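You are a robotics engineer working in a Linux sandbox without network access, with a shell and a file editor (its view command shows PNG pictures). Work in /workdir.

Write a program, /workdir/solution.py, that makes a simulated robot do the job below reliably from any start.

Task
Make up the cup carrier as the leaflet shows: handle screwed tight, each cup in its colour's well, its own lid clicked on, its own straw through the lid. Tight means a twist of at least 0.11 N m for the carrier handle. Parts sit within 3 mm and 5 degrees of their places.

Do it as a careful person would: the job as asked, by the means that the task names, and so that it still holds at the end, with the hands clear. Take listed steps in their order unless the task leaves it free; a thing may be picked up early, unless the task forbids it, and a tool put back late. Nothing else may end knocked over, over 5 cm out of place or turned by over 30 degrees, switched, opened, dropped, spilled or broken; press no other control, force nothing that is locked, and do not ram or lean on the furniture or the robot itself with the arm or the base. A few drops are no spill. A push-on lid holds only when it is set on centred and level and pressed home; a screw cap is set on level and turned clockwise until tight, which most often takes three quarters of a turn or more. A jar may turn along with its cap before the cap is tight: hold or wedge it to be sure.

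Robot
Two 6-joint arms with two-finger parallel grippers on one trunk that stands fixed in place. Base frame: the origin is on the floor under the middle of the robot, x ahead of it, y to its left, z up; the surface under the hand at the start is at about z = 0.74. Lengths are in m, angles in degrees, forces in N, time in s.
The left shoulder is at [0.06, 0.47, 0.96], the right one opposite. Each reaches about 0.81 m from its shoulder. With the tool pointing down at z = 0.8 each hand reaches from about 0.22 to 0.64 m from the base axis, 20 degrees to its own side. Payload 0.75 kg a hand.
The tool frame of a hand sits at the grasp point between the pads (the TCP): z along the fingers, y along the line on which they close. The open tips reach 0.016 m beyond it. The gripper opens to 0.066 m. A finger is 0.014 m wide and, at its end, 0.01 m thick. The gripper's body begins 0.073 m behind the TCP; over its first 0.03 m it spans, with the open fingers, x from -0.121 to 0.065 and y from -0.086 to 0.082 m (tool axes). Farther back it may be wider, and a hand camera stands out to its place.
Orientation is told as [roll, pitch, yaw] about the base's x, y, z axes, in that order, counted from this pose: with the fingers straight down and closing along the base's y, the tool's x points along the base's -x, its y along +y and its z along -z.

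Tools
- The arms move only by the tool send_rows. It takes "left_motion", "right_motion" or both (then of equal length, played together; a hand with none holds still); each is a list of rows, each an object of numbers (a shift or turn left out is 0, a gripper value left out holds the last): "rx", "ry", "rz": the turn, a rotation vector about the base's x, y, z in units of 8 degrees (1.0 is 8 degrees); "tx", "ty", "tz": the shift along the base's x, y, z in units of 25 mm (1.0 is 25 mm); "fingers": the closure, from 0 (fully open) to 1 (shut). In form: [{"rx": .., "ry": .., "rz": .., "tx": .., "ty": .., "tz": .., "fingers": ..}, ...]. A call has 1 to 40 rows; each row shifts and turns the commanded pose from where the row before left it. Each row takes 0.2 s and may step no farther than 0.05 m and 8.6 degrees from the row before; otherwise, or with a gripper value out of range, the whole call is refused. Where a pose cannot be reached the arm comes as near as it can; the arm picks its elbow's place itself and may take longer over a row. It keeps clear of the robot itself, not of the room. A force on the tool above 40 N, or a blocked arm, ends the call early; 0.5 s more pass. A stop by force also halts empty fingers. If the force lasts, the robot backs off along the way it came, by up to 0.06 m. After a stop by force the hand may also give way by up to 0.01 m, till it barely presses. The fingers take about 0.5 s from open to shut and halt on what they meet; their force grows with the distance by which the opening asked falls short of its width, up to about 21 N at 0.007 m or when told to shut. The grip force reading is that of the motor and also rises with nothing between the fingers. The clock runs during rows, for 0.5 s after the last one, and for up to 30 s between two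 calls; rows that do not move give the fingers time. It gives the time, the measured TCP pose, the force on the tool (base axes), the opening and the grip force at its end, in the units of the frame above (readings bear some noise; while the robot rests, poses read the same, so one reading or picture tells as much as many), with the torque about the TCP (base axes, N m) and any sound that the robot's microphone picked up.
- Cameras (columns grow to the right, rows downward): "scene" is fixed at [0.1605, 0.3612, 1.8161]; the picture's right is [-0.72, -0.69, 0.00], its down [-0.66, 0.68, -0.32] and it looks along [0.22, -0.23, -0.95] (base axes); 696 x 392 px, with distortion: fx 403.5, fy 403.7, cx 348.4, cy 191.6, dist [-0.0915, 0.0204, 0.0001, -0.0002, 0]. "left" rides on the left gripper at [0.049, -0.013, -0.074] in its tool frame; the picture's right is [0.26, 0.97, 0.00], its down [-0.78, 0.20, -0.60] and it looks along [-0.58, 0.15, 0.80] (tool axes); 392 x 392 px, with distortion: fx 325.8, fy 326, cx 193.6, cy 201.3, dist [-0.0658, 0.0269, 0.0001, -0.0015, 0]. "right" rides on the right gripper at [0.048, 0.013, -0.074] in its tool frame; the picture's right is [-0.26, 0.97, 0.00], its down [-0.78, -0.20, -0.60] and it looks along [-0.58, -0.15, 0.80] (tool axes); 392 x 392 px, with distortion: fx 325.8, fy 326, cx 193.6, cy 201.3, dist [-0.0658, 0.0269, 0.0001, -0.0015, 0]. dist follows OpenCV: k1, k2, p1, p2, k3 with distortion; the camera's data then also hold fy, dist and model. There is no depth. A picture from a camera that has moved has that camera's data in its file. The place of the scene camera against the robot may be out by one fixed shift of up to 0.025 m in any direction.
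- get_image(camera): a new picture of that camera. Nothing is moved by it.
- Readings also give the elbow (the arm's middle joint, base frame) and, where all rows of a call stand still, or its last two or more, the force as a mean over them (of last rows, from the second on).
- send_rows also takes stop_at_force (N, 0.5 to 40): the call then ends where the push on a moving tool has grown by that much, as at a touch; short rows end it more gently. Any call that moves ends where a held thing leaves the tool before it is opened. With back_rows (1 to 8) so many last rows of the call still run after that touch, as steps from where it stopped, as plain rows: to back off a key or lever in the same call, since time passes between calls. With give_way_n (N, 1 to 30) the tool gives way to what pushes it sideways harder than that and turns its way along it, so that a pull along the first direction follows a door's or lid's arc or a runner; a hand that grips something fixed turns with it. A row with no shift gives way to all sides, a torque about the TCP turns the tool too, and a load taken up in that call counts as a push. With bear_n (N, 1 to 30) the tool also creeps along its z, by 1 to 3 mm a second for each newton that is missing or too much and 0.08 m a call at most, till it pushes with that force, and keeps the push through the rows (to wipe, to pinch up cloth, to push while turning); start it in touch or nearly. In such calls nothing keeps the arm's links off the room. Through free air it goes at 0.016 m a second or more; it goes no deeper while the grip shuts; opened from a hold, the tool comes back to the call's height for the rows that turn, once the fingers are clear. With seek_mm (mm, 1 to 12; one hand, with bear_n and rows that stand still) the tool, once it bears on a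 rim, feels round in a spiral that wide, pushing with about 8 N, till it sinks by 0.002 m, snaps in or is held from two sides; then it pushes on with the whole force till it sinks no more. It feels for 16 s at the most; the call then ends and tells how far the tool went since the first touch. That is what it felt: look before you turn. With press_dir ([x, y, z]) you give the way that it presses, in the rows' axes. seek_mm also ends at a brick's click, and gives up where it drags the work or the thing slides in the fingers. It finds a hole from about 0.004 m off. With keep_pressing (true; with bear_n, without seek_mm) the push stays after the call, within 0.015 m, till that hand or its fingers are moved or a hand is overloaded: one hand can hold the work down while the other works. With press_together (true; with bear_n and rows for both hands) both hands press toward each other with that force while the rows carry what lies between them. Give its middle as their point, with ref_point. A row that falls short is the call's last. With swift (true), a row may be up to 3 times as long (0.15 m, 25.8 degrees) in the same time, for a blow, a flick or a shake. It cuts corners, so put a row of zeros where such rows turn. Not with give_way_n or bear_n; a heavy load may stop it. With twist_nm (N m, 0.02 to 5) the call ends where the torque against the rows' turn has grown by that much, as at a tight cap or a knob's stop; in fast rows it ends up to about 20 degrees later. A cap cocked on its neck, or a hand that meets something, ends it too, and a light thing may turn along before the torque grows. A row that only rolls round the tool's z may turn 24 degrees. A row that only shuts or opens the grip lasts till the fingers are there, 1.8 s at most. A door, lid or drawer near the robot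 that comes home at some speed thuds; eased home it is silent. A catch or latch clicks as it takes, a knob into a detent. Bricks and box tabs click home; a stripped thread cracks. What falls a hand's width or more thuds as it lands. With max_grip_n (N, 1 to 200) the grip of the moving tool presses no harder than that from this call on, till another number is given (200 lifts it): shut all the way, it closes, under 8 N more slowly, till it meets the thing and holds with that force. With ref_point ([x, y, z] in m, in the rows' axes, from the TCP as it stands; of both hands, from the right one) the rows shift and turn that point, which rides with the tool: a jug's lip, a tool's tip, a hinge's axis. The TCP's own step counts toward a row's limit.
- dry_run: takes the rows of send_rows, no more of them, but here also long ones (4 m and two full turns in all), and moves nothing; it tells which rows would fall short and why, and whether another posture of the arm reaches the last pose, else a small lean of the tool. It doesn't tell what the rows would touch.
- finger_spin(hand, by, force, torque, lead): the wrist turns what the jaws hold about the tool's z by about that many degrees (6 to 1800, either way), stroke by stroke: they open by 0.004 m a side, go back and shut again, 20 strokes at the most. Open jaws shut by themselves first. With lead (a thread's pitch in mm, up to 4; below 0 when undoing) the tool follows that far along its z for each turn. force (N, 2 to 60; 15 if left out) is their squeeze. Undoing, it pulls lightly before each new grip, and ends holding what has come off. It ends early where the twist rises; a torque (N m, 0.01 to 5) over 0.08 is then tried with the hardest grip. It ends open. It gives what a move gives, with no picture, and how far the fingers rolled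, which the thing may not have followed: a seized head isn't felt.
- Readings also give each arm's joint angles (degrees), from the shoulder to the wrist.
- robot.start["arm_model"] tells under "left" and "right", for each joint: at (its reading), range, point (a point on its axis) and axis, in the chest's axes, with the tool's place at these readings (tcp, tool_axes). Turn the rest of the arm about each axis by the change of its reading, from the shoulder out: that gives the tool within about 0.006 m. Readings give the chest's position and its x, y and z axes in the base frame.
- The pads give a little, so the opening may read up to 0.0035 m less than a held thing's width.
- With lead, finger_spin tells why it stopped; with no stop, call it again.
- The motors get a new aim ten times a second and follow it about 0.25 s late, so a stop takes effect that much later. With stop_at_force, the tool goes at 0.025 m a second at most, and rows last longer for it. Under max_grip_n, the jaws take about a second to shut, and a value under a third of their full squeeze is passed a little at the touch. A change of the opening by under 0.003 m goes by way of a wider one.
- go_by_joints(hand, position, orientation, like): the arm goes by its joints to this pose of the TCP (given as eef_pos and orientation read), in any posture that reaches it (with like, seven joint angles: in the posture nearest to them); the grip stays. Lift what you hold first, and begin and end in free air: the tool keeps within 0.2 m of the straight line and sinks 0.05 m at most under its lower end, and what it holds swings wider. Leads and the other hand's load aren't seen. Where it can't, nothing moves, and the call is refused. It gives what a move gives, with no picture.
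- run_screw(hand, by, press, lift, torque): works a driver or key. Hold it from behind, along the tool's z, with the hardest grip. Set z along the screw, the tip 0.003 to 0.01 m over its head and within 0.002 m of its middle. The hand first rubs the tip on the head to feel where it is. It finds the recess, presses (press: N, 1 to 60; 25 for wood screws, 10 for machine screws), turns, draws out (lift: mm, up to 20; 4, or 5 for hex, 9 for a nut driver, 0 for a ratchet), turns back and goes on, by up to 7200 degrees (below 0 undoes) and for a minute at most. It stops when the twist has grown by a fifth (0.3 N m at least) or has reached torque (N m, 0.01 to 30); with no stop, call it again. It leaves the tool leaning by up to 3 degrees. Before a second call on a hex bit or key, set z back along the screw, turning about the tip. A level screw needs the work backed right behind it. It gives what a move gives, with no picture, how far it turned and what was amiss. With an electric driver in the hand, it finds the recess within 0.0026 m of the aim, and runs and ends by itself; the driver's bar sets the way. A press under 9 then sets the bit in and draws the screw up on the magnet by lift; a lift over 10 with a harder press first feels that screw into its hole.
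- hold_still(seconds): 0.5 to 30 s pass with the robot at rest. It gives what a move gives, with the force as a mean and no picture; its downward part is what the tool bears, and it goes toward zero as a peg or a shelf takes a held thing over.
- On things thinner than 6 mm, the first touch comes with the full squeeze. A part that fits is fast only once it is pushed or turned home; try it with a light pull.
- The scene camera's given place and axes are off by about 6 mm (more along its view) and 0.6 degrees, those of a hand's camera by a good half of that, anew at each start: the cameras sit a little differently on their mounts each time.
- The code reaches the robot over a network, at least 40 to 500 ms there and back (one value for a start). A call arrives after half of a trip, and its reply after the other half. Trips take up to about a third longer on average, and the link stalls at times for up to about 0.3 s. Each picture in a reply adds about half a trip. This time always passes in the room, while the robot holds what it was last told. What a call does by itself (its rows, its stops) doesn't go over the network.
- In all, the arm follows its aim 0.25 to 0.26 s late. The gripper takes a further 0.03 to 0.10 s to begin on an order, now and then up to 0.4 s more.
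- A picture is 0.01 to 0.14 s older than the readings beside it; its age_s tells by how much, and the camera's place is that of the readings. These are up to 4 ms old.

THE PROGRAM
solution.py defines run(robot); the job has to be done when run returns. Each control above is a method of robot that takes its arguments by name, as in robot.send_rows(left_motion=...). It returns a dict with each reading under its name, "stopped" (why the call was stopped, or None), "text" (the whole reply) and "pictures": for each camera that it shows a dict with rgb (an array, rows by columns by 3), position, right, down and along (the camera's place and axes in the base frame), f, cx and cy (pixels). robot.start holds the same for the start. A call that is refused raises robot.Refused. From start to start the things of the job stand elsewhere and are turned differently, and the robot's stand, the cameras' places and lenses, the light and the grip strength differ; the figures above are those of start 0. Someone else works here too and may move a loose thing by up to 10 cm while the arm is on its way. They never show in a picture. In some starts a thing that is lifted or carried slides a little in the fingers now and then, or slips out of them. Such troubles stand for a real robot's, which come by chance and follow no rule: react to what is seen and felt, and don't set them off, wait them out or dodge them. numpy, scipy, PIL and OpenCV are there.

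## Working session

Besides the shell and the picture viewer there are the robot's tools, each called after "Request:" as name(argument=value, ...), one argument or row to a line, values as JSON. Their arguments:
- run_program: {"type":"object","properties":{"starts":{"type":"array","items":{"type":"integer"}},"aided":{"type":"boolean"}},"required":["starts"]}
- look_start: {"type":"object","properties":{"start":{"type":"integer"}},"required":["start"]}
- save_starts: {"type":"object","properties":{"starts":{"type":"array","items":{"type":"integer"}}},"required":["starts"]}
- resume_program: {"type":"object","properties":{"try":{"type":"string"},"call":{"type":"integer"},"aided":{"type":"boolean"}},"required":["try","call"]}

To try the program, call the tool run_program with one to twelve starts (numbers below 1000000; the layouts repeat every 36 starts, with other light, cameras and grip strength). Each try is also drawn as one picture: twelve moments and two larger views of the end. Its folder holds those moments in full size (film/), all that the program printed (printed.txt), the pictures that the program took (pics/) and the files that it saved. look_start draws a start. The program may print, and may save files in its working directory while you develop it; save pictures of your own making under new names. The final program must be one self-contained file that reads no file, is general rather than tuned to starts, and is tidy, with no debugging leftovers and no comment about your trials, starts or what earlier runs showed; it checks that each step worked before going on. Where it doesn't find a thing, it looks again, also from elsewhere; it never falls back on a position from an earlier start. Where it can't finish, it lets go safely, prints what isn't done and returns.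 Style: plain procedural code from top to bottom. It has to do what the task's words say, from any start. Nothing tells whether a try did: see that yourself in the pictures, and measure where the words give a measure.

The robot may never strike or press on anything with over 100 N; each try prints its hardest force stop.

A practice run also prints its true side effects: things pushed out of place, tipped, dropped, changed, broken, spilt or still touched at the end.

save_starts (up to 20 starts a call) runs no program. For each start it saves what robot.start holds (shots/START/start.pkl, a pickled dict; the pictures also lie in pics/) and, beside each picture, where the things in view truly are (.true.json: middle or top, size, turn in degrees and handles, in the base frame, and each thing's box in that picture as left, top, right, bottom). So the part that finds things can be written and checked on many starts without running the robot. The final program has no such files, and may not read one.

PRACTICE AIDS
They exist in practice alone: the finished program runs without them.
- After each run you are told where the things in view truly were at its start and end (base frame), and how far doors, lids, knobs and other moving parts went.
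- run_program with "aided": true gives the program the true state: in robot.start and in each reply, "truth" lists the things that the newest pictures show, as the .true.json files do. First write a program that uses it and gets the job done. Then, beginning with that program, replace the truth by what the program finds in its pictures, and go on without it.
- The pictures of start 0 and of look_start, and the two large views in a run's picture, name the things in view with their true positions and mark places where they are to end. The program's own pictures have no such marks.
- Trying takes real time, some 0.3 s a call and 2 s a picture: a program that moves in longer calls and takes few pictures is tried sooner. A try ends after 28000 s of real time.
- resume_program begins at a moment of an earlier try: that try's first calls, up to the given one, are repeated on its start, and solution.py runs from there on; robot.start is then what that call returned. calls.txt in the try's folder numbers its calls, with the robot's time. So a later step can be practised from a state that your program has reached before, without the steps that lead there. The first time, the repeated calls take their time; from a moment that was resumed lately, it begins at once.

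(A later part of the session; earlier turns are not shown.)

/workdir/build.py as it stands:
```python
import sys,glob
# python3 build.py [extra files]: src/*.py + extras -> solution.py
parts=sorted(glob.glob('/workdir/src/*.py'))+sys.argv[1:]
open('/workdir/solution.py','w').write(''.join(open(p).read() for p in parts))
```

```bash
cd /workdir && python3 build.py && n=$(grep -n "SETBACK" runs/033_start125/log.txt | head -1 | cut -d: -f1) && sed -n "$((n-48)),$((n+12))p" runs/033_start125/log.txt | grep -v -E "obs.*(cup|handle|carrier|red|blue)" | cut -c1-200
```

```text
[472 2011s] HEARD snap
[472 2011s]   move right 4 err [ 7.94 12.47 41.79] dq [ 0.21 -2.39 -1.99  0.94 -0.49  0.07] q [ 43.  42.  66.  23.  38. -39.] F [4.3, 3.8, 16.5]
[472 2011s] =  before easing right gap 19.9 grip 20.1 F [4.3, 3.8, 16.5] T [0.09, -0.07, -0.04]
[473 2013s] == press -2.8 green lid in green cup: [  0.1  -3.6 108.9] tilt 1.6
[474 2016s]   fingers 0.048 right gap 47.8 grip 0.1 F [5.7, 5.3, 0.0] T [-0.15, 0.13, 0.08]
[475 2020s]   move right 8 err [-0.72 -1.42 -1.3 ] dq [-0.1  -0.13  0.42  0.25 -0.04 -0.43] q [ 41.  30.  77.  24.  40. -41.] F [-0.8, -1.1, -1.4]
[476 2027s]     obs right green lid True 0.98/93 [504.   14.3 876.7] err [2.  3.3 0.7] tilt 0.2/0 yaw -179.0 age 0
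[477 2030s]     obs left  green lid True 0.89/28 [504.4  15.2 876.5] err [2.4 4.2 0.5] tilt 0.3/0 yaw -179.0 age 0
[477 2030s]     obs left  green straw True 1.00/74 [ 628.8 -110.   836.9] err [3.8 5.  1.9] tilt 0.2/0 yaw -90.0 age 0
[477 2031s] == install DONE green lid in green cup: [  0.2  -0.3 111.6] tilt 0.0 | [504.4  15.8 876.5] err [2.4 4.8 0.5] tilt 0.3/0 yaw -179.0 age 0
[477 2037s] == plan_step 0 green straw
[478 2050s]   move left 34 err [ 0.54  1.48 -0.23] dq [ 0.52 -0.19  0.24 -0.18 -0.52  0.13] q [  6. -35. 115.  -0.  84.   0.] F [1.5, 1.0, 0.6]
[479 2052s]   fingers 0.034 right gap 33.8 grip 0.0 F [3.9, 3.3, 0.1] T [-0.16, 0.1, 0.08]
[480 2059s]   move right 31 err [ 0.7  -0.13 -2.85] dq [-0.03  0.32 -0.04  0.03 -0.14 -0.03] q [ 26.  30.  77.  30.  34. 137.] F [5.3, 2.8, -0.8]
[481 2061s]     obs right green straw True 1.00/66 [ 628.7 -109.7  836.4] err [3.7 5.3 1.4] tilt 0.2/0 yaw -90.0 age 0
[482 2064s]   move right 5 err [ 0.53  1.03 -0.42] dq [ 0.06  0.2  -0.23  0.07 -0.05  0.01] q [ 27.  37.  71.  29.  33. 139.] F [4.4, 2.2, 0.6]
[483 2066s]     obs right green straw True 0.99/62 [ 628.4 -110.1  837. ] err [3.4 4.9 2. ] tilt 0.2/0 yaw -90.0 age 0
[484 2069s]   move right 4 err [ 0.43  1.39 -2.17] dq [ 0.16  0.37 -0.31 -0.38 -0.14  0.38] q [ 28.  43.  65.  28.  33. 141.] F [9.0, 3.4, -0.4]
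[485 2070s]   move right 1 err [ 0.3   0.2  -0.62] dq [-0.05  0.1   0.01  0.47 -0.12 -0.28] q [ 28.  42.  65.  29.  33. 140.] F [6.8, 2.8, -0.4]
[486 2072s]   fingers 0 right gap 6.6 grip 20.0 F [5.3, 2.3, -0.2] T [0.05, 0.19, 0.06]
[486 2072s] == close_on right green straw h160 t-45 gap 6.6 q [ 28.  42.  65.  28.  33. 140.]
[487 2076s]   move right 6 err [ 0.45 -0.02 -0.45] dq [-0.02  0.12 -0.14 -0.01  0.04 -0.05] q [ 28.  39.  60.  23.  40. 146.] F [2.8, 1.1, -0.4]
[488 2081s]   move right 12 err [-1.08  0.55  1.05] dq [ 0.14 -0.05 -0.15 -0.22  0.18  0.28] q [ 42.  36.  45.  22.  58. 149.] F [-6.7, -6.6, -4.3]
[491 2098s]   move left 17 err [-2.33 -0.82 -2.71] dq [-0.17  0.12  0.31 -0.3  -0.   -0.02] q [-36.  24.  89. -55.  44. -12.] F [-0.9, 0.0, -2.4]
[492 2101s]     obs left  green lid True 1.00/67 [504.8  16.3 876.7] err [2.8 5.3 0.7] tilt 0.3/0 yaw -179.0 age 0
[492 2102s]     obs left  green straw True 1.00/126 [505.3  22.9 997.1] err [1.3 5.9 3.1] tilt 7.7/8 yaw -73.0 age 0
[493 2119s]   move left 26 err [-0.09  0.09 -2.2 ] dq [ 0.01  0.2  -0.08  0.2   0.03 -0.19] q [ -13.   50.   66.  -94.   75. -111.] F [-2.7, -0.3, -0.5]
[494 2122s]     obs left  green lid True 1.00/29 [504.5  16.7 876.7] err [2.5 5.7 0.7] tilt 0.4/0 yaw -179.0 age 0
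[494 2122s]     obs left  green straw True 1.00/68 [505.9  22.8 995.5] err [1.9 5.8 1.5] tilt 7.7/8 yaw -73.0 age 0
[495 2127s]   move right 3 err [-0.29  0.53  3.37] dq [ 0.17 -0.22 -0.13 -0.4  -0.16  0.28] q [ 43.  48.  22.  15.  76. 156.] F [-2.0, -0.4, -0.7]
[496 2130s]   move right 1 err [-0.59  0.53 -2.03] dq [ 0.1  -0.36  1.05 -0.07 -0.58  0.2 ] q [ 43.  48.  23.  15.  75. 156.] F [9.3, 8.3, 2.5]
[497 2132s]   move right 1 err [ -0.55   0.93 -11.04] dq [ 0.07 -0.15  2.15  0.14 -0.98 -0.2 ] q [ 43.  48.  24.  16.  75. 155.] F [5.0, 5.7, -1.3]
[497 2132s] == SETBACK in hover something is in the way of the right hand
[497 2132s] == SETBACK in free_hand the right arm cannot reach
[497 2132s] == SETBACK in free_hand the right arm cannot reach
[497 2132s] == SETBACK in free_hand the right arm cannot reach
[497 2132s] == SETBACK in free_hand the right arm cannot reach
[497 2132s] == SETBACK in free_hand the right arm cannot reach
[497 2132s] == SETBACK in free_hand the right arm cannot reach
[497 2132s] == SETBACK in free_hand the right arm cannot reach
[498 2142s]   move left 27 err [0.29 1.19 1.11] dq [ 0.1  -0.09 -0.11  0.22 -0.1   0.03] q [  5. -35. 115.   0.  85.   0.] F [1.1, 0.0, 1.4]
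[498 2142s] == SETBACK in free_hand the right arm cannot reach
[498 2142s]    carrier None [512.4  79.5 763.4] err [1.4 6.5 0.4] tilt 0.2/0 yaw -68.0 age 4
[498 2142s]    handle carrier [512.4  79.8 853.9] err [ 1.4  6.8 -0.1] tilt 0.2/0 yaw 119.0 age 4
[498 2142s]    red cup carrier [462.3 117.8 812.7] err [ 1.3  4.8 -0.3] tilt 0.8/0 yaw 57.0 age 4
```

```bash
cd /workdir && n=$(grep -n "SETBACK" runs/033_start130/log.txt | head -1 | cut -d: -f1) && sed -n "$((n-75)),$((n))p" runs/033_start130/log.txt | grep -E "handle|==" | cut -c1-170; grep -A1 -E "SETBACK|look_again" runs/033_start130/log.txt | grep -E "==" | cut -c1-150; grep -E "^\[[0-9]+ [0-9]+s\]    (handle|green lid) " runs/033_start130/log.txt | cut -c1-150
```

```text
[73 379s]     obs right handle True 0.77/59 [ 483.8 -184.6  847.2] err [-0.2  2.4 -0.8] tilt 0.2/0 yaw -33.0 age 0
[73 380s]     obs scene handle True 0.89/18 [ 483.8 -184.4  847. ] err [-0.2  2.6 -1. ] tilt 0.2/0 yaw -33.0 age 0
[73 382s]    handle None [ 484.  -184.6  848.6] err [-0.   2.4  0.6] tilt 0.2/0 yaw -33.0 age 0
[73 382s] == survey missing []
[73 383s] == plan_step 0 handle
[76 403s]     obs right handle True 0.98/96 [ 484.5 -184.5  846.8] err [ 0.5  2.5 -1.2] tilt 0.2/0 yaw -33.0 age 0
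[78 408s]     obs right handle True 0.98/116 [ 483.9 -184.4  846.8] err [-0.1  2.6 -1.2] tilt 0.4/0 yaw -33.0 age 0
[80 414s] == close_on right handle h181 t-45 gap 30.7 q [ 50.  26.  89. -50.  63. -80.]
[86 450s]     obs left  handle True 0.95/56 [449.2  23.9 884.3] err [-0.8  0.9  1.3] tilt 2.2/0 yaw 18.0 age 0
[88 467s]     obs left  handle True 0.87/41 [445.8  27.7 886. ] err [-4.2  3.7  2. ] tilt 1.3/0 yaw 18.0 age 0
[90 481s]     obs left  handle True 0.96/57 [452.5  18.7 885.6] err [ 3.5 -5.3  1.6] tilt 4.8/0 yaw 18.0 age 0
[94 507s]     obs left  handle False 0.42/29 [452.1  18.7 885.8] err [ 3.1 -5.3  1.8] tilt 4.7/0 yaw 18.0 age 0
[96 518s]     obs left  handle False 0.34/23 [452.1  18.8 885.9] err [ 3.1 -5.2  1.9] tilt 4.7/0 yaw 18.0 age 0
[98 528s]     obs left  handle False 0.23/22 [452.2  18.8 885.9] err [ 3.2 -5.2  1.9] tilt 4.7/0 yaw 18.0 age 0
[98 528s] == SETBACK in install the handle is not where it should be
[98 528s] == SETBACK in install the handle is not where it should be
[107 578s] == look_again missing [] done 0
[474 1837s] == SETBACK in install the left arm was stopped: stopped in row 16 (left hand): the held thing left the tool; the commanded pose is now the
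[491 1919s] == look_again missing [] done 5
[491 1920s] == plan_step 0 red lid
[520 2046s] == SETBACK in close_on the green lid is not where it was
[532 2109s] == look_again missing [] done 6
[532 2110s] == plan_step 0 green lid
[691 2736s] == look_again missing [] done 10
[73 382s]    handle None [ 484.  -184.6  848.6] err [-0.   2.4  0.6] tilt 0.2/0 yaw -33.0 age 0
[73 382s]    green lid None [ 340.3 -260.8  759.3] err [-0.7  1.2  0.3] tilt 0.4/0 yaw 11.0 age 0
[107 578s]    handle right [449.1  27.9 885.6] err [0.1 3.9 1.6] tilt 0.0/0 yaw 18.0 age 0
[107 578s]    green lid None [ 340.6 -260.4  759.3] err [-0.4  1.6  0.3] tilt 0.6/0 yaw 11.0 age 0
[491 1918s]    handle carrier [452.2  24.6 855.2] err [-2.8  1.6  1.2] tilt 0.3/0 yaw 131.0 age 0
[491 1919s]    green lid None [ 339.7 -260.4  761.8] err [-1.3  1.6  2.8] tilt 1.3/0 yaw 11.0 age 0
[532 2109s]    handle carrier [452.1  24.1 854.7] err [-2.9  1.1  0.7] tilt 0.1/0 yaw 131.0 age 0
[532 2109s]    green lid None [ 432.9 -278.1  761.3] err [-2.1 -0.1  2.3] tilt 3.4/0 yaw 4.0 age 0
[691 2735s]    handle carrier [447.9  31.7 856.1] err [-3.1  2.7  2.1] tilt 0.3/0 yaw 17.0 age 0
[691 2736s]    green lid green cup [385.2  20.6 876. ] err [-3.8  2.6  0. ] tilt 0.2/0 yaw -146.0 age 0
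[691 2736s]    handle carrier [447.9  31.7 856.1] err [-3.1  2.7  2.1] tilt 0.3/0 yaw 17.0 age 0
[691 2736s]    green lid green cup [385.2  20.6 876. ] err [-3.8  2.6  0. ] tilt 0.2/0 yaw -146.0 age 0
```

```bash
cd /workdir; wc -l src/*.py; cat src/f_skills.py
```

```text
   368 src/a_base.py
   470 src/b_vision.py
   335 src/c_motion.py
   205 src/d_survey.py
   206 src/e_grasp.py
   361 src/f_skills.py
   154 src/g_job.py
  2099 total


# ---------------------------------------------------------------- fine moves

def onto(name, target):
    """The pose of a thing brought onto the foot and axis of target, turned no more than needed."""
    relative = inverse(target) @ where(name)
    return target @ inverse(pointing(relative[:3, 2], np.zeros(3))) @ frame(relative[:3, :3], np.zeros(3))


def tool_for(name, pose):
    """The tool pose that takes a held thing to pose."""
    return pose @ inverse(where(name)) @ where(things[name]["parent"])


def settle(hand, goal, key):
    """Glides to goal, and corrects until a point that rides with the tool, now at key, is about there."""
    key = inverse(where(hand)) @ key[:, 3]
    for attempt in range(4):
        glide(hand, goal)
        miss = norm((where(hand) - goal) @ key * [1, 1, 0.5, 0])
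        if miss < 0.0014:
            return
        if miss > 0.006 and attempt:
            raise Setback(f"something is in the way of the {hand} hand")


def leaning(hand, q, force, point):
    """The joint angles to aim for, so that an arm that is held at q presses down with force at point."""
    return q - force * np.r_[UP, np.cross(point, UP)] @ screws(links(hand, q)) / STIFFNESS


def press(hand, name, force):
    """Presses a held part down on what it stands on, and eases off again."""
    start = joints(hand)
    follow(hand, start + eased(4)[:, None] * (leaning(hand, start, force, where(name)[:3, 3]) - start), free=False)
    ease_off(hand)


def ease_off(hand):
    send(hand, [command_for(hand, arms[hand]["reading"], 0)])


def grip_doubt(name, scale):
    """The covariance of a held thing that may have slid and swivelled between the pads."""
    pads = inverse(where(name)) @ where(things[name]["parent"]) @ shift(0.003, 0, 0.006)
    return spread(np.array([0.0015, 0.0004, 0.0015]) * scale, np.array([0.7, 2, 0.7]) * scale, pads) + wobble(name, 0, 0)


def inspect(hand, doubts, name, base, tolerance, sightings=1):
    """Looks from both hands, and moves the other one round until it is known within tolerance how name stands against base.

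    doubts holds the things to look for, with how far each may have moved. A hand sees too little of what it holds itself.
    """
    seen, derivative = dict.fromkeys(doubts, 0), offset_derivative(name, base, where(name))
    target = where(name)[:3, 3] + UP * (STRAW - 0.03 if kind(name) == "straw" and name in state["done"] else 0)
    for look in range(9):
        viewer = OTHER[hand] if look else hand
        if look > 1 and not go_to_view(viewer, target, list(doubts), derivative):
            break
        picture = shoot(viewer + " camera")
        retrace_carrier([picture], wobble("carrier", 0.03, 20))
        if "carrier" not in doubts:
            observe("carrier", picture)
        for each in doubts:
            verdict = None if each == load(viewer) else retrace(each, picture, doubts[each])
            seen[each] = max(seen[each] + VOTES[verdict], 0)
        if all(seen.values()) and seen[name] >= sightings and doubt_of(derivative, state["P"]) < tolerance * (1 if look < 4 else 1.5):
            return
    if not all(seen.values()):
        raise Setback(f"the {min(seen, key=seen.get)} is not where it should be")
    if doubt_of(derivative, state["P"]) > 2.5 * tolerance:
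        raise Setback(f"the pictures leave in doubt how the {name} stands")


# ---------------------------------------------------------------- taking, passing on and putting down

def holds(hand):
    return abs(arms[hand]["gap"] - arms[hand]["grip"]["width"] + 0.002) < 0.0055


def close_on(hand, name, grip, stages):
    """Goes to stand off a thing, steers in by sight, and closes the fingers on it."""
    planned, goal = where(name), tool(hand, stages[0])
    arms[hand]["grip"] = grip
    set_fingers(hand, grip["opening"])
    travel(hand, stages[4])
    spot = np.r_[0, 0, (inverse(planned) @ goal)[2, 3], 1]
    moving = "carrier" if things[name]["parent"] == "carrier" else name
    loosen(moving, wobble(moving, 0.003, 1.5))
    for back in (0.03, 0):
        picture = shoot(hand + " camera")
        seen = {each: observe(each, picture) for each in present() if each != name}
        seen[name] = retrace(name, picture, wobble(name, 0.01, 3 if name == "handle" else 8))
        if seen[name] is False or back and not (seen[name] or seen[moving]) or norm((where(name) - planned) @ spot) > 0.015:
            raise Setback(f"the {name} is not where it was")
        if kind(name) == "lid" and things[name]["parent"] is None and wrong_way_up(name, picture):
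            attach(name, None, where(name) @ TURNED_OVER, wobble(name, 0.002, 2))
            raise Setback(f"the {name} lies the other way up")
        tilt = pointing(inverse(planned)[:3, :3] @ where(name)[:3, 2], np.zeros(3))
        aim = frame(planned[:3, :3], (where(name) @ spot)[:3]) @ tilt @ shift(z=-spot[2]) @ inverse(planned) @ goal
        settle(hand, aim @ shift(z=-back), where(hand))
    set_fingers(hand, 0)
    if not holds(hand):
        raise Setback(f"the {hand} hand did not get hold of the {name}")


def take_up(hand, name):
    """Notes that a thing rides in the hand; the fingers centre it and turn its axis square to their closing line."""
    pose = inverse(where(hand)) @ where(name)
    axis = pose[:3, 2] * [1, 0, 1]
    pose = frame(pose[:3, :3], pose[:3, 3] * [1, 0, 1]) @ pointing(axis @ pose[:3, :3], np.zeros(3))
    attach(name, hand, where(hand) @ pose, 0)
    arms[hand]["attempts"] = 0
    loosen(name, grip_doubt(name, 1))


def release(hand):
    """Opens the fingers and backs the hand off."""
    set_fingers(hand, arms[hand]["grip"]["opening"])
    glide(hand, where(hand) @ shift(z=-BACK), free=False)
    arms[hand]["plans"] = []


def pick(name):
    merit, hand, grip, stages = plan_pick(name)
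    if merit == -np.inf:
        raise Setback(f"no hand can take the {name} to its place")
    rise = lift_for(name)
    park(OTHER[hand])
    close_on(hand, name, grip, stages)
    take_up(hand, name)
    glide(hand, shift(z=rise) @ where(hand), free=False)


def hand_over(giver, name, presenting, grip, stages):
    taker = OTHER[giver]
    park(taker)
    travel(giver, presenting[0])
    loosen(name, grip_doubt(name, 1))
    close_on(taker, name, grip, stages)
    take_up(taker, name)
    release(giver)
    park(giver)


def put_down(hand, name, stages):
    """Sets a held part on the table, or on a board if there is one."""
    park(OTHER[hand])
    travel(hand, stages[2])
    for depth in (0, BOARD):
        goal = shift(z=-depth) @ tool(hand, stages[0])
        glide(hand, goal, 0.006, free=False)
    ease_off(hand)
    attach(name, None, where(name), wobble(name, 0.003, 3))
    release(hand)
    glance(hand)


# ---------------------------------------------------------------- seating

RIM = {"handle": STUD_TOP - PLATE, "cup": WELL_TOP - PLATE, "lid": 0.0063, "straw": CUP + LID - 0.01}    # heights over the seat
HOVER = 0.01    # over that rim, while lining up
PLAY = {"handle": ([0.0005, 0.0005, 0.002], 0.5), "cup": ([0.001, 0.001, 0.0007], 0.4),
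        "lid": ([0.0003, 0.0003, 0.0007], 0.3), "straw": ([0.0005, 0.0005, 0.001], 1.5)}    # in the seat: m and degrees


def height(name):
    return (inverse(seat_pose(name)) @ where(name))[2, 3]


def over_seat(name, above):
    """The tool pose that holds a part on its seat's axis, this far above the seat."""
    return tool_for(name, onto(name, seat_pose(name) @ shift(z=above)))


def take_aim(hand, name, slip):
    """Finds out how a held part, which may have slipped a little, stands to its seat."""
    base = seat(name)[0]
    loosen(name, grip_doubt(name, slip))
    loosen("carrier", wobble("carrier", 0.002, 1))
    planned = seat_pose(name)
    inspect(hand, {base: wobble(base, 0.003, 2), name: grip_doubt(name, 8)}, name, base, 0.001, sightings=2)
    if norm((seat_pose(name) - planned)[:3, 3]) > 0.012:
        raise Setback("the carrier has moved")


def hover(hand, name):
    """Brings a held part right over its seat."""
    for _ in range(3):
        settle(hand, over_seat(name, RIM[kind(name)] + HOVER), where(name))
        glance(OTHER[hand])
        if norm((inverse(seat_pose(name)) @ where(name))[:2, 3]) < 0.0016:
            return


def lower(hand, name, above):
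    """Leads a held part down its seat's axis; gives the height at which it ends."""
    glide(hand, over_seat(name, above), 0.006, free=False)
    return height(name)


def threaded(hand, name):
    """Whether the other hand's camera agrees that a held straw has gone into the lid's hole; it slides easily in the fingers."""
    loosen(name, grip_doubt(name, 1))
    if retrace(name, shoot(OTHER[hand] + " camera"), grip_doubt(name, 8)) is False:
        return False
    at_rim = inverse(seat_pose(name)) @ where(name) @ shift(z=RIM["straw"] - height(name))
    return height(name) < RIM["straw"] - 0.004 and norm(at_rim[:2, 3]) < 0.005


def insert(hand, name):
    """Lowers a part that is lined up into its seat. False if it does not get there."""
    sort = kind(name)
    if sort == "lid":
        state["clicked"] = False
        if any(lower(hand, name, above) < 0.0045 for above in (0.001, -0.001)):
            press(hand, name, 18)
        return state["clicked"]
    if not any(lower(hand, name, RIM[sort] - depth) < RIM[sort] - 0.0045 for depth in (0.009, 0.012)):
        return False
    if sort == "handle":
        press(hand, name, 6)
        return True
    if sort == "cup":
        lower(hand, name, 0)
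        ease_off(hand)
        return height(name) < 0.012
    if not threaded(hand, name):
        return False
    settle(hand, over_seat(name, 0.002), where(name))    # a straw stays as slanted as it is let go
    return threaded(hand, name)


def seated(name):
    """Whether a part is in its seat. The handle may still ride high on its thread; a lid must have clicked."""
    if name not in things or seat(name)[0] not in things or things[name]["parent"] in HANDS:
        return False
    if kind(name) == "lid" and name not in state["done"]:
        return False
    if screwed_in(name):
        return True
    middle = shift(z=0.01) if name == "handle" else SHAPES[name][0]["centre"]
    offset = inverse(seat_pose(name) @ middle) @ where(name) @ middle
    aside, degrees = (0.004, 4) if kind(name) == "straw" else (0.007, 8)    # only a straw has room to stand a little wrong
    return norm(offset[:2, 3]) < aside and abs(offset[2, 3]) < 0.011 and offset[2, 2] > np.cos(degrees * DEG)


def fasten(name):
    """Notes that a part sits in its seat, within the play that it has there."""
    metres, degrees = PLAY[kind(name)]
    doubt = spread(np.array(metres), np.array([degrees, degrees, 15 * (name == "handle")]), shift(z=RIM[kind(name)]))
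    proud = max(THREAD - state["screwed"], 0) * PITCH / (2 * np.pi) if name == "handle" else 0
    attach(name, seat(name)[0], onto(name, seat_pose(name) @ shift(z=proud)), doubt)


def install(hand, name, stages):
    """Puts a held part in its seat, lets go and checks how it sits."""
    base = seat(name)[0]
    park(OTHER[hand])
    arms[hand].update(plans=list(stages), attempts=arms[hand]["attempts"] + 1)
    travel(hand, stages[2])
    for attempt in range(6):
        take_aim(hand, name, 0.7 if attempt else 1.5)
        hover(hand, name)
        if insert(hand, name):
            break
        lower(hand, name, RIM[kind(name)] + HOVER)
    else:
        raise Setback(f"the {name} does not go into its place")
    fasten(name)
    state["done"].add(name)
    release(hand)
    loosen("carrier", wobble("carrier", 0.002, 1))
    inspect(hand, {name: wobble(name, 0.006, 4)}, name, base, 0.0015 if kind(name) == "straw" else 0.003)
    if not seated(name):
        raise Setback(f"the {name} does not sit right")
    glance(OTHER[hand])


# ---------------------------------------------------------------- screwing

PITCH = 0.0013
THREAD = 1080 * DEG
BEARING = 5    # N on the handle, so that the table holds the carrier with well over the twist that is asked for
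RELIEF = 4     # N of the carrier's weight that the hand takes in order to turn it


def twirl(hand, angle, force, aside=(0, 0), twist_nm=2):
    """Turns the knob clockwise, bearing down on it with force; gives the reason if that was stopped."""
    knob = where(hand) @ (inverse(where(hand)) @ where("handle") @ [0, 0, KNOB, 1] * [1, 0, 1, 1])
    shares = eased(int(angle / (5 * DEG)) + 2)
    way = np.r_[aside, 0 if state["tight"] else -angle * PITCH / (2 * np.pi)]
    path = trace(hand, shift(*(knob[:3] + np.outer(shares, way)).T) @ turn(2, -angle * shares) @ shift(*-knob[:3]) @ where(hand))
    return follow(hand, [leaning(hand, q, force, knob[:3]) for q in path], free=False, twist_nm=twist_nm)


def clockwise(before, after, about):
    """The clockwise turn from one pose to another that lies nearest to about."""
    turned = -untwist(after @ inverse(before))[5]
    return (turned - about + np.pi) % (2 * np.pi) + about - np.pi


def read_carrier(hand):
    """Looks until it is known how the carrier is turned."""
    balance = 0
    for look in range(6):
        turning = locate("carrier")[1][5:]
        if look > 1:
            go_to_view(hand, where("carrier")[:3, 3] + 0.05 * UP, ["carrier"], turning, 0.25, 0.45)
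        picture = shoot("scene camera" if look == 1 else hand + " camera")
        retrace_carrier([picture], wobble("carrier", 0.015, 30 + 8 * look))
        balance = max(balance, 0) + sum(VOTES[observe(name, picture)] for name in assembly())
        if look and balance > 0 and doubt_of(turning, state["P"]) < DEG:
            return
    raise Setback("the carrier is not where it should be")


def stroke(most):
    """Turns the handle clockwise once; gives how far the carrier turned along, and whether the knob pried the fingers apart."""
    hand, grip, stages, angle = plan_stroke(most)
    park(OTHER[hand])
    close_on(hand, "handle", grip, stages)
    start, before, gap = where(hand), where("carrier"), arms[hand]["gap"]
    if state["tight"]:
        twirl(hand, angle, -RELIEF, aside=(state["home"] - before[:2, 3]).clip(-0.01, 0.01))
    elif state["screwed"] + angle < THREAD - 30 * DEG:
        twirl(hand, angle, BEARING)
    elif twirl(hand, angle, BEARING, twist_nm=0.2) and holds(hand):
        twirl(hand, 13 * DEG, BEARING)    # a stop pulls the hand back, so a plain turn comes last
    angle, pried = clockwise(start, where(hand), angle / 2), arms[hand]["gap"] > gap + 0.0008 or not holds(hand)
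    state["screwed"] += angle
    handle = inverse(before) @ where("handle") @ turn(2, -angle)
    attach("carrier", None, before @ turn(2, -angle * state["tight"]), wobble("carrier", 0.005, 4))
    ease_off(hand)
    release(hand)
    read_carrier(hand)
    along = clockwise(before, where("carrier"), angle / 2)
    state["screwed"] -= along
    attach("handle", "carrier", where("carrier") @ turn(2, along) @ handle, 0)
    fasten("handle")
    return along, pried


def screw_tight():
    """Turns the handle until it takes the carrier along or twists in the fingers; again and again if that comes early."""
    resisted = 0
    for _ in range(25):
        run_in = THREAD - 60 * DEG - state["screwed"]
        along, pried = stroke(min(run_in, 300 * DEG) if run_in > 45 * DEG else 135 * DEG)
        resisted = resisted + 1 if along > 8 * DEG or pried else 0
        if resisted >= (1 if state["screwed"] > THREAD - 20 * DEG else 3):
            state["tight"] = True
            return
    raise Setback("the handle does not come tight")


def turn_carrier(angle):
    for _ in range(8):
        if angle > 20 * DEG:
            angle -= stroke(angle)[0]
```

```bash
cd /workdir; cat src/g_job.py
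```

```text
# ---------------------------------------------------------------- taking stock again

def free_hand(hand):
    """After a setback, lifts what the hand still holds, or else opens it and backs it off."""
    if load(hand) and not holds(hand):
        del things[load(hand)]
        state["spot"] = where(hand)[:3, 3]
    if load(hand) and arms[hand]["plans"]:
        glide(hand, shift(z=max(DROP[kind(load(hand))] - height(load(hand)), 0)) @ where(hand), free=False)
    elif not load(hand) and "grip" in arms[hand] and arms[hand]["gap"] < arms[hand]["grip"]["opening"] - 0.004:
        release(hand)
    arms[hand]["plans"] = []


def check_places(pictures):
    """Finds the carrier again if it has moved, and forgets the loose things that most pictures do not show where they were."""
    retrace_carrier(pictures, wobble("carrier", 0.07, 60))
    gone = []
    for name in present():
        if name in state["done"]:
            fasten(name)
        else:
            loosen(name, wobble(name, 0.002, 1))
        votes = (name in state["done"]) + sum(VOTES[observe(name, picture)] for picture in pictures)
        if votes < 0 and name != "carrier" and things[name]["parent"] not in HANDS:
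            gone.append(name)
    for name in reversed(gone):
        if all(things[other]["parent"] != name for other in present()) and not screwed_in(name):
            del things[name]


def look_again(spot):
    """Looks round spot, then ever wider until all parts are found, and notes which of them are in place."""
    hands = [hand for hand in HANDS if not load(hand)]
    for hand in hands:
        park(hand)
    keep_out["unknown"] = block((0.2, 2), (-2, 2), TABLE + 0.21)
    pictures = []
    try:
        for radius, count in ((0.08, 2), (0.2, 3), (0.4, 5)):
            spots = chance.normal([*spot[:2], TABLE + 0.05], [radius / 2, radius, 0.04], (100, 3)).clip((0.25, -0.55, TABLE), (0.8, 0.8, 1))
            for hand in hands:
                look_around(hand, spots, pictures, count)
                park(hand)
            pictures.append(shoot("scene camera"))
            check_places(pictures)
            take_stock(["tray"] + PARTS, pictures)
            if all(name in things for name in PARTS):
                break
    finally:
        del keep_out["unknown"]
    note_rack()
    state["done"] = {name for name in PARTS if seated(name)}
    for name in PARTS:
        parent = seat(name)[0] if name in state["done"] else None
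        if name in things and things[name]["parent"] not in (parent, *HANDS):
            attach(name, parent, where(name), wobble(name, 0.002, 1.5))


# ---------------------------------------------------------------- the job

def due():
    """The parts that are still to be mounted in the first open step of the leaflet."""
    return next(filter(None, ([name for name in step if name not in state["done"]] for step in STEPS)), [])


def deliver(hand, name):
    """Mounts a held part; if this grip will not do, passes it to the other hand or puts it down."""
    if name in due() and arms[hand]["attempts"] < 3:
        merit, stages = plan_placing(hand, name, seat_pose(name), DROP[kind(name)])
        if merit > -1.5 - state["tries"]:
            return install(hand, name, stages)
    state["tries"] += 1
    values = grip_values(name)[OTHER[hand]]
    merit, stages = plan_put_down(hand, name, values, np.pi / 2 if kind(name) == "straw" else 0)
    merit -= 20 * (name == "handle")    # it topples easily
    if merit < -2:
        other_merit, *plan = plan_handover(hand, name, values)
        if other_merit - 2 > merit:
            return hand_over(hand, name, *plan)
    if stages is None:
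        raise Setback(f"there is no room to put the {name} down")
    return put_down(hand, name, stages)


def work():
    """Takes the next step. False if none is left."""
    state["spot"] = where("carrier")[:3, 3]
    if screwed_in("handle"):
        fasten("handle")
    for hand in HANDS:
        if load(hand):
            deliver(hand, load(hand))
            return True
    if "handle" in state["done"] and not state["tight"]:
        screw_tight()
    elif due():
        names = [name for name in due() if name in things]
        if not names:
            raise Setback(f"the {due()[0]} is not to be seen")
        for name in names:
            if kind(name) == "straw" and where(name)[2, 2] < 0.5 and chance.random() < 0.5:    # either end will do for its top
                attach(name, None, where(name) @ shift(z=STRAW) @ turn(0, np.pi), wobble(name, 0.002, 2))
        angle, name = plan_step(names)
        turn_carrier(angle)
        state["spot"] = where(name)[:3, 3]
        pick(name)
    else:
        look_again(state["spot"])
        return bool(due())
    return True


def leave():
    """Puts down whatever is still held, and takes both arms away."""
    for hand in HANDS:
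        try:
            free_hand(hand)
            for tilt in np.array([0, 90, 45, 135, 180]) * DEG:
                if (name := load(hand)) and (kind(name) != "straw" or tilt):
                    stages = plan_put_down(hand, name, np.full(len(GRIPS[kind(name)]), -np.inf), tilt)[1]
                    if stages is not None:
                        put_down(hand, name, stages)
            park(hand)
        except Exception as setback:
            print(f"While leaving: {setback}")


def run(robot):
    begin(robot)
    upset, progress = False, 0
    for _ in range(80):
        try:
            if "places" not in state:
                survey(calibrate())
            elif upset:
                for hand in HANDS:
                    free_hand(hand)
                look_again(state["spot"])
            upset = False
            if not work():
                break
        except Exception as setback:    # whatever went wrong, the arms must not be left at work
            print(f"Setback: {setback}")
            upset, state["tries"] = True, state["tries"] + 1
        if len(state["done"]) > progress:
            progress, state["tries"] = len(state["done"]), 0
        if state["tries"] > 7:
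            break
    leave()
    undone = [name for name in PARTS if name not in state["done"] or name == "handle" and not state["tight"]]
    print("Not done: " + ", ".join(undone) if undone else "The carrier is made up.")
```

```bash
cd /workdir; cat src/e_grasp.py
```

```text
# ---------------------------------------------------------------- choosing grips

# The ways to hold each kind of thing: height on its axis, depth between the fingers, width there,
# handicap, and the tool's tilts from the axis (above 0 with the hand's camera underneath).
HOLDS = {
    "handle": [(0.182, 0.004, 0.03, 0, range(-90, 91, 15)), (0.11, 0.009, 0.01, 1, (-120, -90, -60, 60, 90, 120))],
    "cup": [(0.1155, 0, 0.052, 0, range(-45, 46, 15)), (0.088, 0.004, 0.048, 0.1, (-90, -75, -60, 60, 75, 90)),
            (0.025, 0.004, 0.043, 1, (-120, -90, 90, 120)), (0.012, 0.008, 0.042, 1, (-140, -130, 130, 140, 155))],
    "lid": [(0.0175, 0.011, 0.022, 0, (-10, 0, 10)), (0.0195, 0.011, 0.022, 0.1, (-30, -20, 20, 30)),
            (0.0205, 0.011, 0.022, 0.3, (-40, 40, 50)), (0.0055, 0.009, 0.059, 1, (-120, -90, -60, 60, 90, 120, 180))],
    "straw": [(0.16, 0.006, 0.008, 0, range(-90, 91, 15)), (0.16, 0.013, 0.008, 0.6, (-90, 90)),
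              (0.09, 0.008, 0.008, 1, (-120, -90, -60, 60, 90, 120)), (0.125, 0.013, 0.008, 1.2, (-110, -90, -70, 70, 90, 110))],
}
GRIPS = {sort: [dict(tool=shift(z=height) @ turn(1, np.pi - tilt * DEG) @ shift(-0.003, 0, -depth), width=width,
                     opening=min(OPEN, width + 0.026), handicap=handicap + abs(tilt + 15) / 150)
                for height, depth, width, handicap, tilts in holds for tilt in tilts] for sort, holds in HOLDS.items()}
AZIMUTHS = turn(2, np.arange(24) * 15 * DEG)
BACK = 0.07    # how far the open hand stands off before and after a grip
LIFT = {"handle": 0.03, "cup": 0.03, "lid": 0.03, "straw": 0.055}       # to get a thing clear of its place
DROP = {"handle": 0.03, "cup": 0.048, "lid": 0.025, "straw": 0.15}      # the way down into its seat


def seat(name):
    """What a part is mounted on, and its pose on that."""
    colour = name.split()[0]
    if name == "handle":
        return "carrier", shift(z=PLATE)
    if kind(name) == "cup":
        return "carrier", shift(*WELLS[colour], PLATE)
    if kind(name) == "lid":
        return colour + " cup", shift(z=CUP - 0.0063)
    return colour + " lid", shift(z=0.01 - CUP)


def seat_pose(name):
    base, pose = seat(name)
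    return where(base) @ pose


def lift_for(name):
    """How far a part has to rise to come clear of where it is."""
    return (DROP if norm((where(name) - seat_pose(name))[:2, 3]) < 0.03 else LIFT)[kind(name)]


def margin(hand, q):
    """How far the joints are from their limits, and the wrist from being straight."""
    reading = q - state["x"][SLOTS[hand]][:6]
    return np.minimum(np.minimum(reading - LOWEST, HIGHEST - reading).min(-1), np.abs(q[..., 4]) - 8 * DEG)


def postures(hand, tools, opening, rise, scene):
    """Rates working at each of these tool poses, with the wrist bent either way.

    Gives the merits, and the joint angles there, half and fully raised, and half and fully backed off.
    """
    stages = np.stack([tools, shift(z=rise / 2) @ tools, shift(z=rise) @ tools, tools @ shift(z=-BACK / 2), tools @ shift(z=-BACK)], 1)
    q = np.concatenate([joints_for(hand, stages, bend) for bend in (1, -1)])
    margins = np.nan_to_num(margin(hand, q).min(1), nan=-1)
    able = np.flatnonzero((margins > 3 * DEG) & (np.ptp(np.nan_to_num(q), axis=1).max(1) < 70 * DEG))
    rooms = np.zeros(len(q))
    for stage in range(5):
        if len(able):
            found = room(hand, q[able, stage], scene, opening)
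            rooms[able] = np.minimum(rooms[able], found) if stage else found
            able = able[found > 0.003]
    roomy = rooms.clip(0, 0.03) / 0.03 - 3 * (1 - rooms / CLOSE).clip(0)
    awkward = 1.4 * (70 * DEG - q[:, 0, 2]).clip(0) + 0.3 * (q[:, 0, 4] < 0) + 0.1 * np.abs(q[:, 0, 3])    # a straight elbow is unsteady
    return np.where(rooms > 0.003, roomy + margins.clip(0, 25 * DEG) / (25 * DEG) - awkward, -np.inf), q


def scene_with(name, pose, arm=None):
    """The obstacles to an empty hand if a part were at pose; arm holds the other arm's balls, if it is in the way."""
    return dict(solids=surroundings([name], keep_out | {"part": (pose, SHAPES[name])}), load=np.zeros((0, 4)), arm=arm)


def compatible(sort):
    """For each two grips, whether two hands can have them at once."""
    balls = [hand_balls("left", grip["tool"], grip["opening"]) for grip in GRIPS[sort]]
    return np.array([[(ball_gaps(put(AZIMUTHS[::2], first[0]), first[1], *second) > 0.018).sum() > 1 for second in balls] for first in balls])


def grip_values(name):
    """For each hand and grip, how well the part gets from there to its seat, with the other hand's help if need be."""
    sort, values = kind(name), {}
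    scene = scene_with(name, seat_pose(name))
    handicaps = np.array([grip["handicap"] for grip in GRIPS[sort]])
    for hand in HANDS:
        values[hand] = np.array([postures(hand, seat_pose(name) @ AZIMUTHS @ grip["tool"], grip["opening"], DROP[sort], scene)[0].max()
                                 for grip in GRIPS[sort]]) - handicaps
    stands = np.array([sort in ("cup", "lid") and grip["tool"][2, 2] < -0.6 for grip in GRIPS[sort]])
    by_table = np.where(stands, max(values[hand][stands].max(initial=-np.inf) for hand in HANDS) - 2.5 - handicaps, -np.inf)
    values, both = {hand: np.maximum(values[hand], by_table) for hand in HANDS}, compatible(sort)
    for _ in range(2):
        values = {hand: np.maximum(values[hand], np.where(both, values[OTHER[hand]], -np.inf).max(1) - 4 - handicaps) for hand in HANDS}
    return values


def best_grip(hand, name, pose, values, rise, scene):
    """The best way to take a part at pose: its merit, the hand, the grip and the joint angles."""
    best = (-np.inf, hand, None, None)
    for index in np.argsort(-values):
        grip = GRIPS[kind(name)][index]
        if values[index] + 2 > best[0]:
            merits, q = postures(hand, pose @ AZIMUTHS @ grip["tool"], grip["opening"], rise, scene)
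            merits += values[index] + chance.normal(0, 0.15 * state["tries"], len(merits))
            if merits.max() > best[0]:
                best = (merits.max(), hand, grip, q[merits.argmax()])
    return best


def plan_pick(name):
    """The best way to pick a part up, as best_grip gives it."""
    values, scene = grip_values(name), scene_with(name, where(name))
    return max((best_grip(hand, name, where(name), values[hand], lift_for(name), scene) for hand in HANDS), key=lambda way: way[0])


def plan_step(names):
    """How far to turn the carrier clockwise so that a seat comes handy, and which of these parts to fetch then."""
    base, wishes = things["carrier"]["base"], []
    for merit, name in sorted(((plan_pick(name)[0], name) for name in names), reverse=True):
        wish = 0
        for angle in np.arange(40, 360, 40) * DEG:
            cost = 0.6 + 0.15 * angle
            if state["tight"] and merit + cost < 3:
                things["carrier"]["base"] = base @ turn(2, -angle)
                merit, wish = max((merit, wish), (plan_pick(name)[0] - cost, angle))
        things["carrier"]["base"] = base
        if merit > -np.inf and wish == 0:
            return 0, name
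        if merit > -np.inf:
            wishes.append((wish, name))
    if not wishes:
        raise Setback(f"no hand can take the {names[0]} to its place")
    return min(wishes)


def plan_placing(hand, name, pose, rise):
    """The merit and the joint angles with which a hand puts what it holds at pose."""
    tools = pose @ AZIMUTHS @ inverse(where(name)) @ where(hand)
    merits, q = postures(hand, tools, arms[hand]["grip"]["opening"], rise, scene_with(name, pose))
    merits += chance.normal(0, 0.15 * state["tries"], len(merits)) - 0.1 * np.nan_to_num(norm((q[:, 2] - joints(hand)) * LEVERS))
    return merits.max(), q[merits.argmax()]


def plan_put_down(hand, name, values, tilt):
    """Where the hand can put its part down at this tilt, for the other hand to take: the merit and the joint angles."""
    points = np.vstack([part["points"] for part in SHAPES[name]])
    length = points[:, 2].max()
    lying = turn(1, tilt) @ shift(z=-length / 2)
    places = chance.dirichlet(np.full(len(state["places"]), 0.2), 400) @ state["places"]
    poses = shift(*places.T, TABLE + BOARD - put(lying, points)[:, 2].min()) @ turn(2, chance.uniform(0, 2 * np.pi, len(places))) @ lying
    axes = put(poses, np.outer(np.linspace(0, length, 4), UP))
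    free = distances(surroundings([name]), axes.reshape(-1, 3)).min(0).reshape(-1, 4).min(1) > (0.03 if kind(name) == "straw" else 0.065)
    poses = poses[free & (axes[..., 0].min(1) > state["front edge"] + 0.07)]
    poses = poses[np.argsort(np.max([norm(poses[:, :3, 3] - SHOULDER[each]) for each in HANDS], 0))]
    options = [(-np.inf, None)]
    for pose in poses[(np.linspace(0, 0.9, 18) ** 2 * len(poses)).astype(int)] if len(poses) else []:
        merit, stages = plan_placing(hand, name, pose, LIFT[kind(name)])
        if merit > -np.inf:
            taken = best_grip(OTHER[hand], name, pose, values, LIFT[kind(name)], scene_with(name, pose))[0]
            options.append((merit + max(taken, -10), stages))
    return max(options, key=lambda option: option[0])


def plan_handover(giver, name, values):
    """How to pass a part on in the air: the merit, the giver's joint angles, and the taker's grip and joint angles."""
    middles = chance.normal([np.mean(state["places"][:, 0]), 0.0, 1.06], [0.02, 0.08, 0.04], (600, 3))
    poses = frame(Rotation.random(len(middles), random_state=chance).as_matrix(), middles) @ inverse(SHAPES[name][0]["centre"])
    opening, best = arms[giver]["grip"]["opening"], (-np.inf, None, None, None)
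    merits, q = postures(giver, poses @ inverse(where(name)) @ where(giver), opening, 0, obstacles(giver, other_arm=False))
    for index in np.argsort(-merits)[:30]:
        if merits[index] > -np.inf:
            pose = poses[index % len(poses)]
            centres, radii = arm_balls(giver, q[index, [0, 4]], opening)
            merit, _, *plan = best_grip(OTHER[giver], name, pose, values, 0, scene_with(name, pose, (centres.reshape(-1, 3), np.tile(radii, 2))))
            if merit + merits[index] > best[0]:
                best = (merit + merits[index], q[index], *plan)
    return best


def plan_stroke(most):
    """The hand and grip for a long clockwise turn of the handle, the joint angles to begin with, and the turn."""
    count, options = len(AZIMUTHS), []
    scene = scene_with("handle", where("handle"))
    riders = [name for name in state["done"] if name != "handle"]    # these turn along with the hand
    sweep = scene | dict(solids=surroundings(riders, keep_out))
    following = np.roll(np.arange(2 * count).reshape(2, count), 1, axis=1).ravel()
    for hand in HANDS:
        for grip in (grip for grip in GRIPS["handle"] if grip["width"] > 0.02):
            tools = where("handle") @ AZIMUTHS @ grip["tool"]
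            merits, q = postures(hand, tools, grip["opening"], 0, sweep)
            starts = postures(hand, tools, grip["opening"], 0, scene)[0] if riders else merits
            linked = (merits > -np.inf) & (merits[following] > -np.inf) & (np.abs(q[following, 0] - q[:, 0]).max(1) < 40 * DEG)
            for first in np.flatnonzero(linked & (starts > -np.inf)):
                chain, angle = [first], 0
                while linked[chain[-1]] and angle < most:
                    chain.append(following[chain[-1]])
                    angle = min(angle + 2 * np.pi / count, most)
                    on_facets = first % 3 == 0
                    worth = np.log(angle) + 0.25 * min(merits[chain].min(), starts[first]) - 0.3 * grip["handicap"] + 0.15 * on_facets
                    options.append((worth + chance.normal(0, 0.04 * state["tries"]), hand, grip, q[first], angle))
    if not options:
        raise Setback("no hand can turn the handle")
    return max(options, key=lambda option: option[0])[1:]
```

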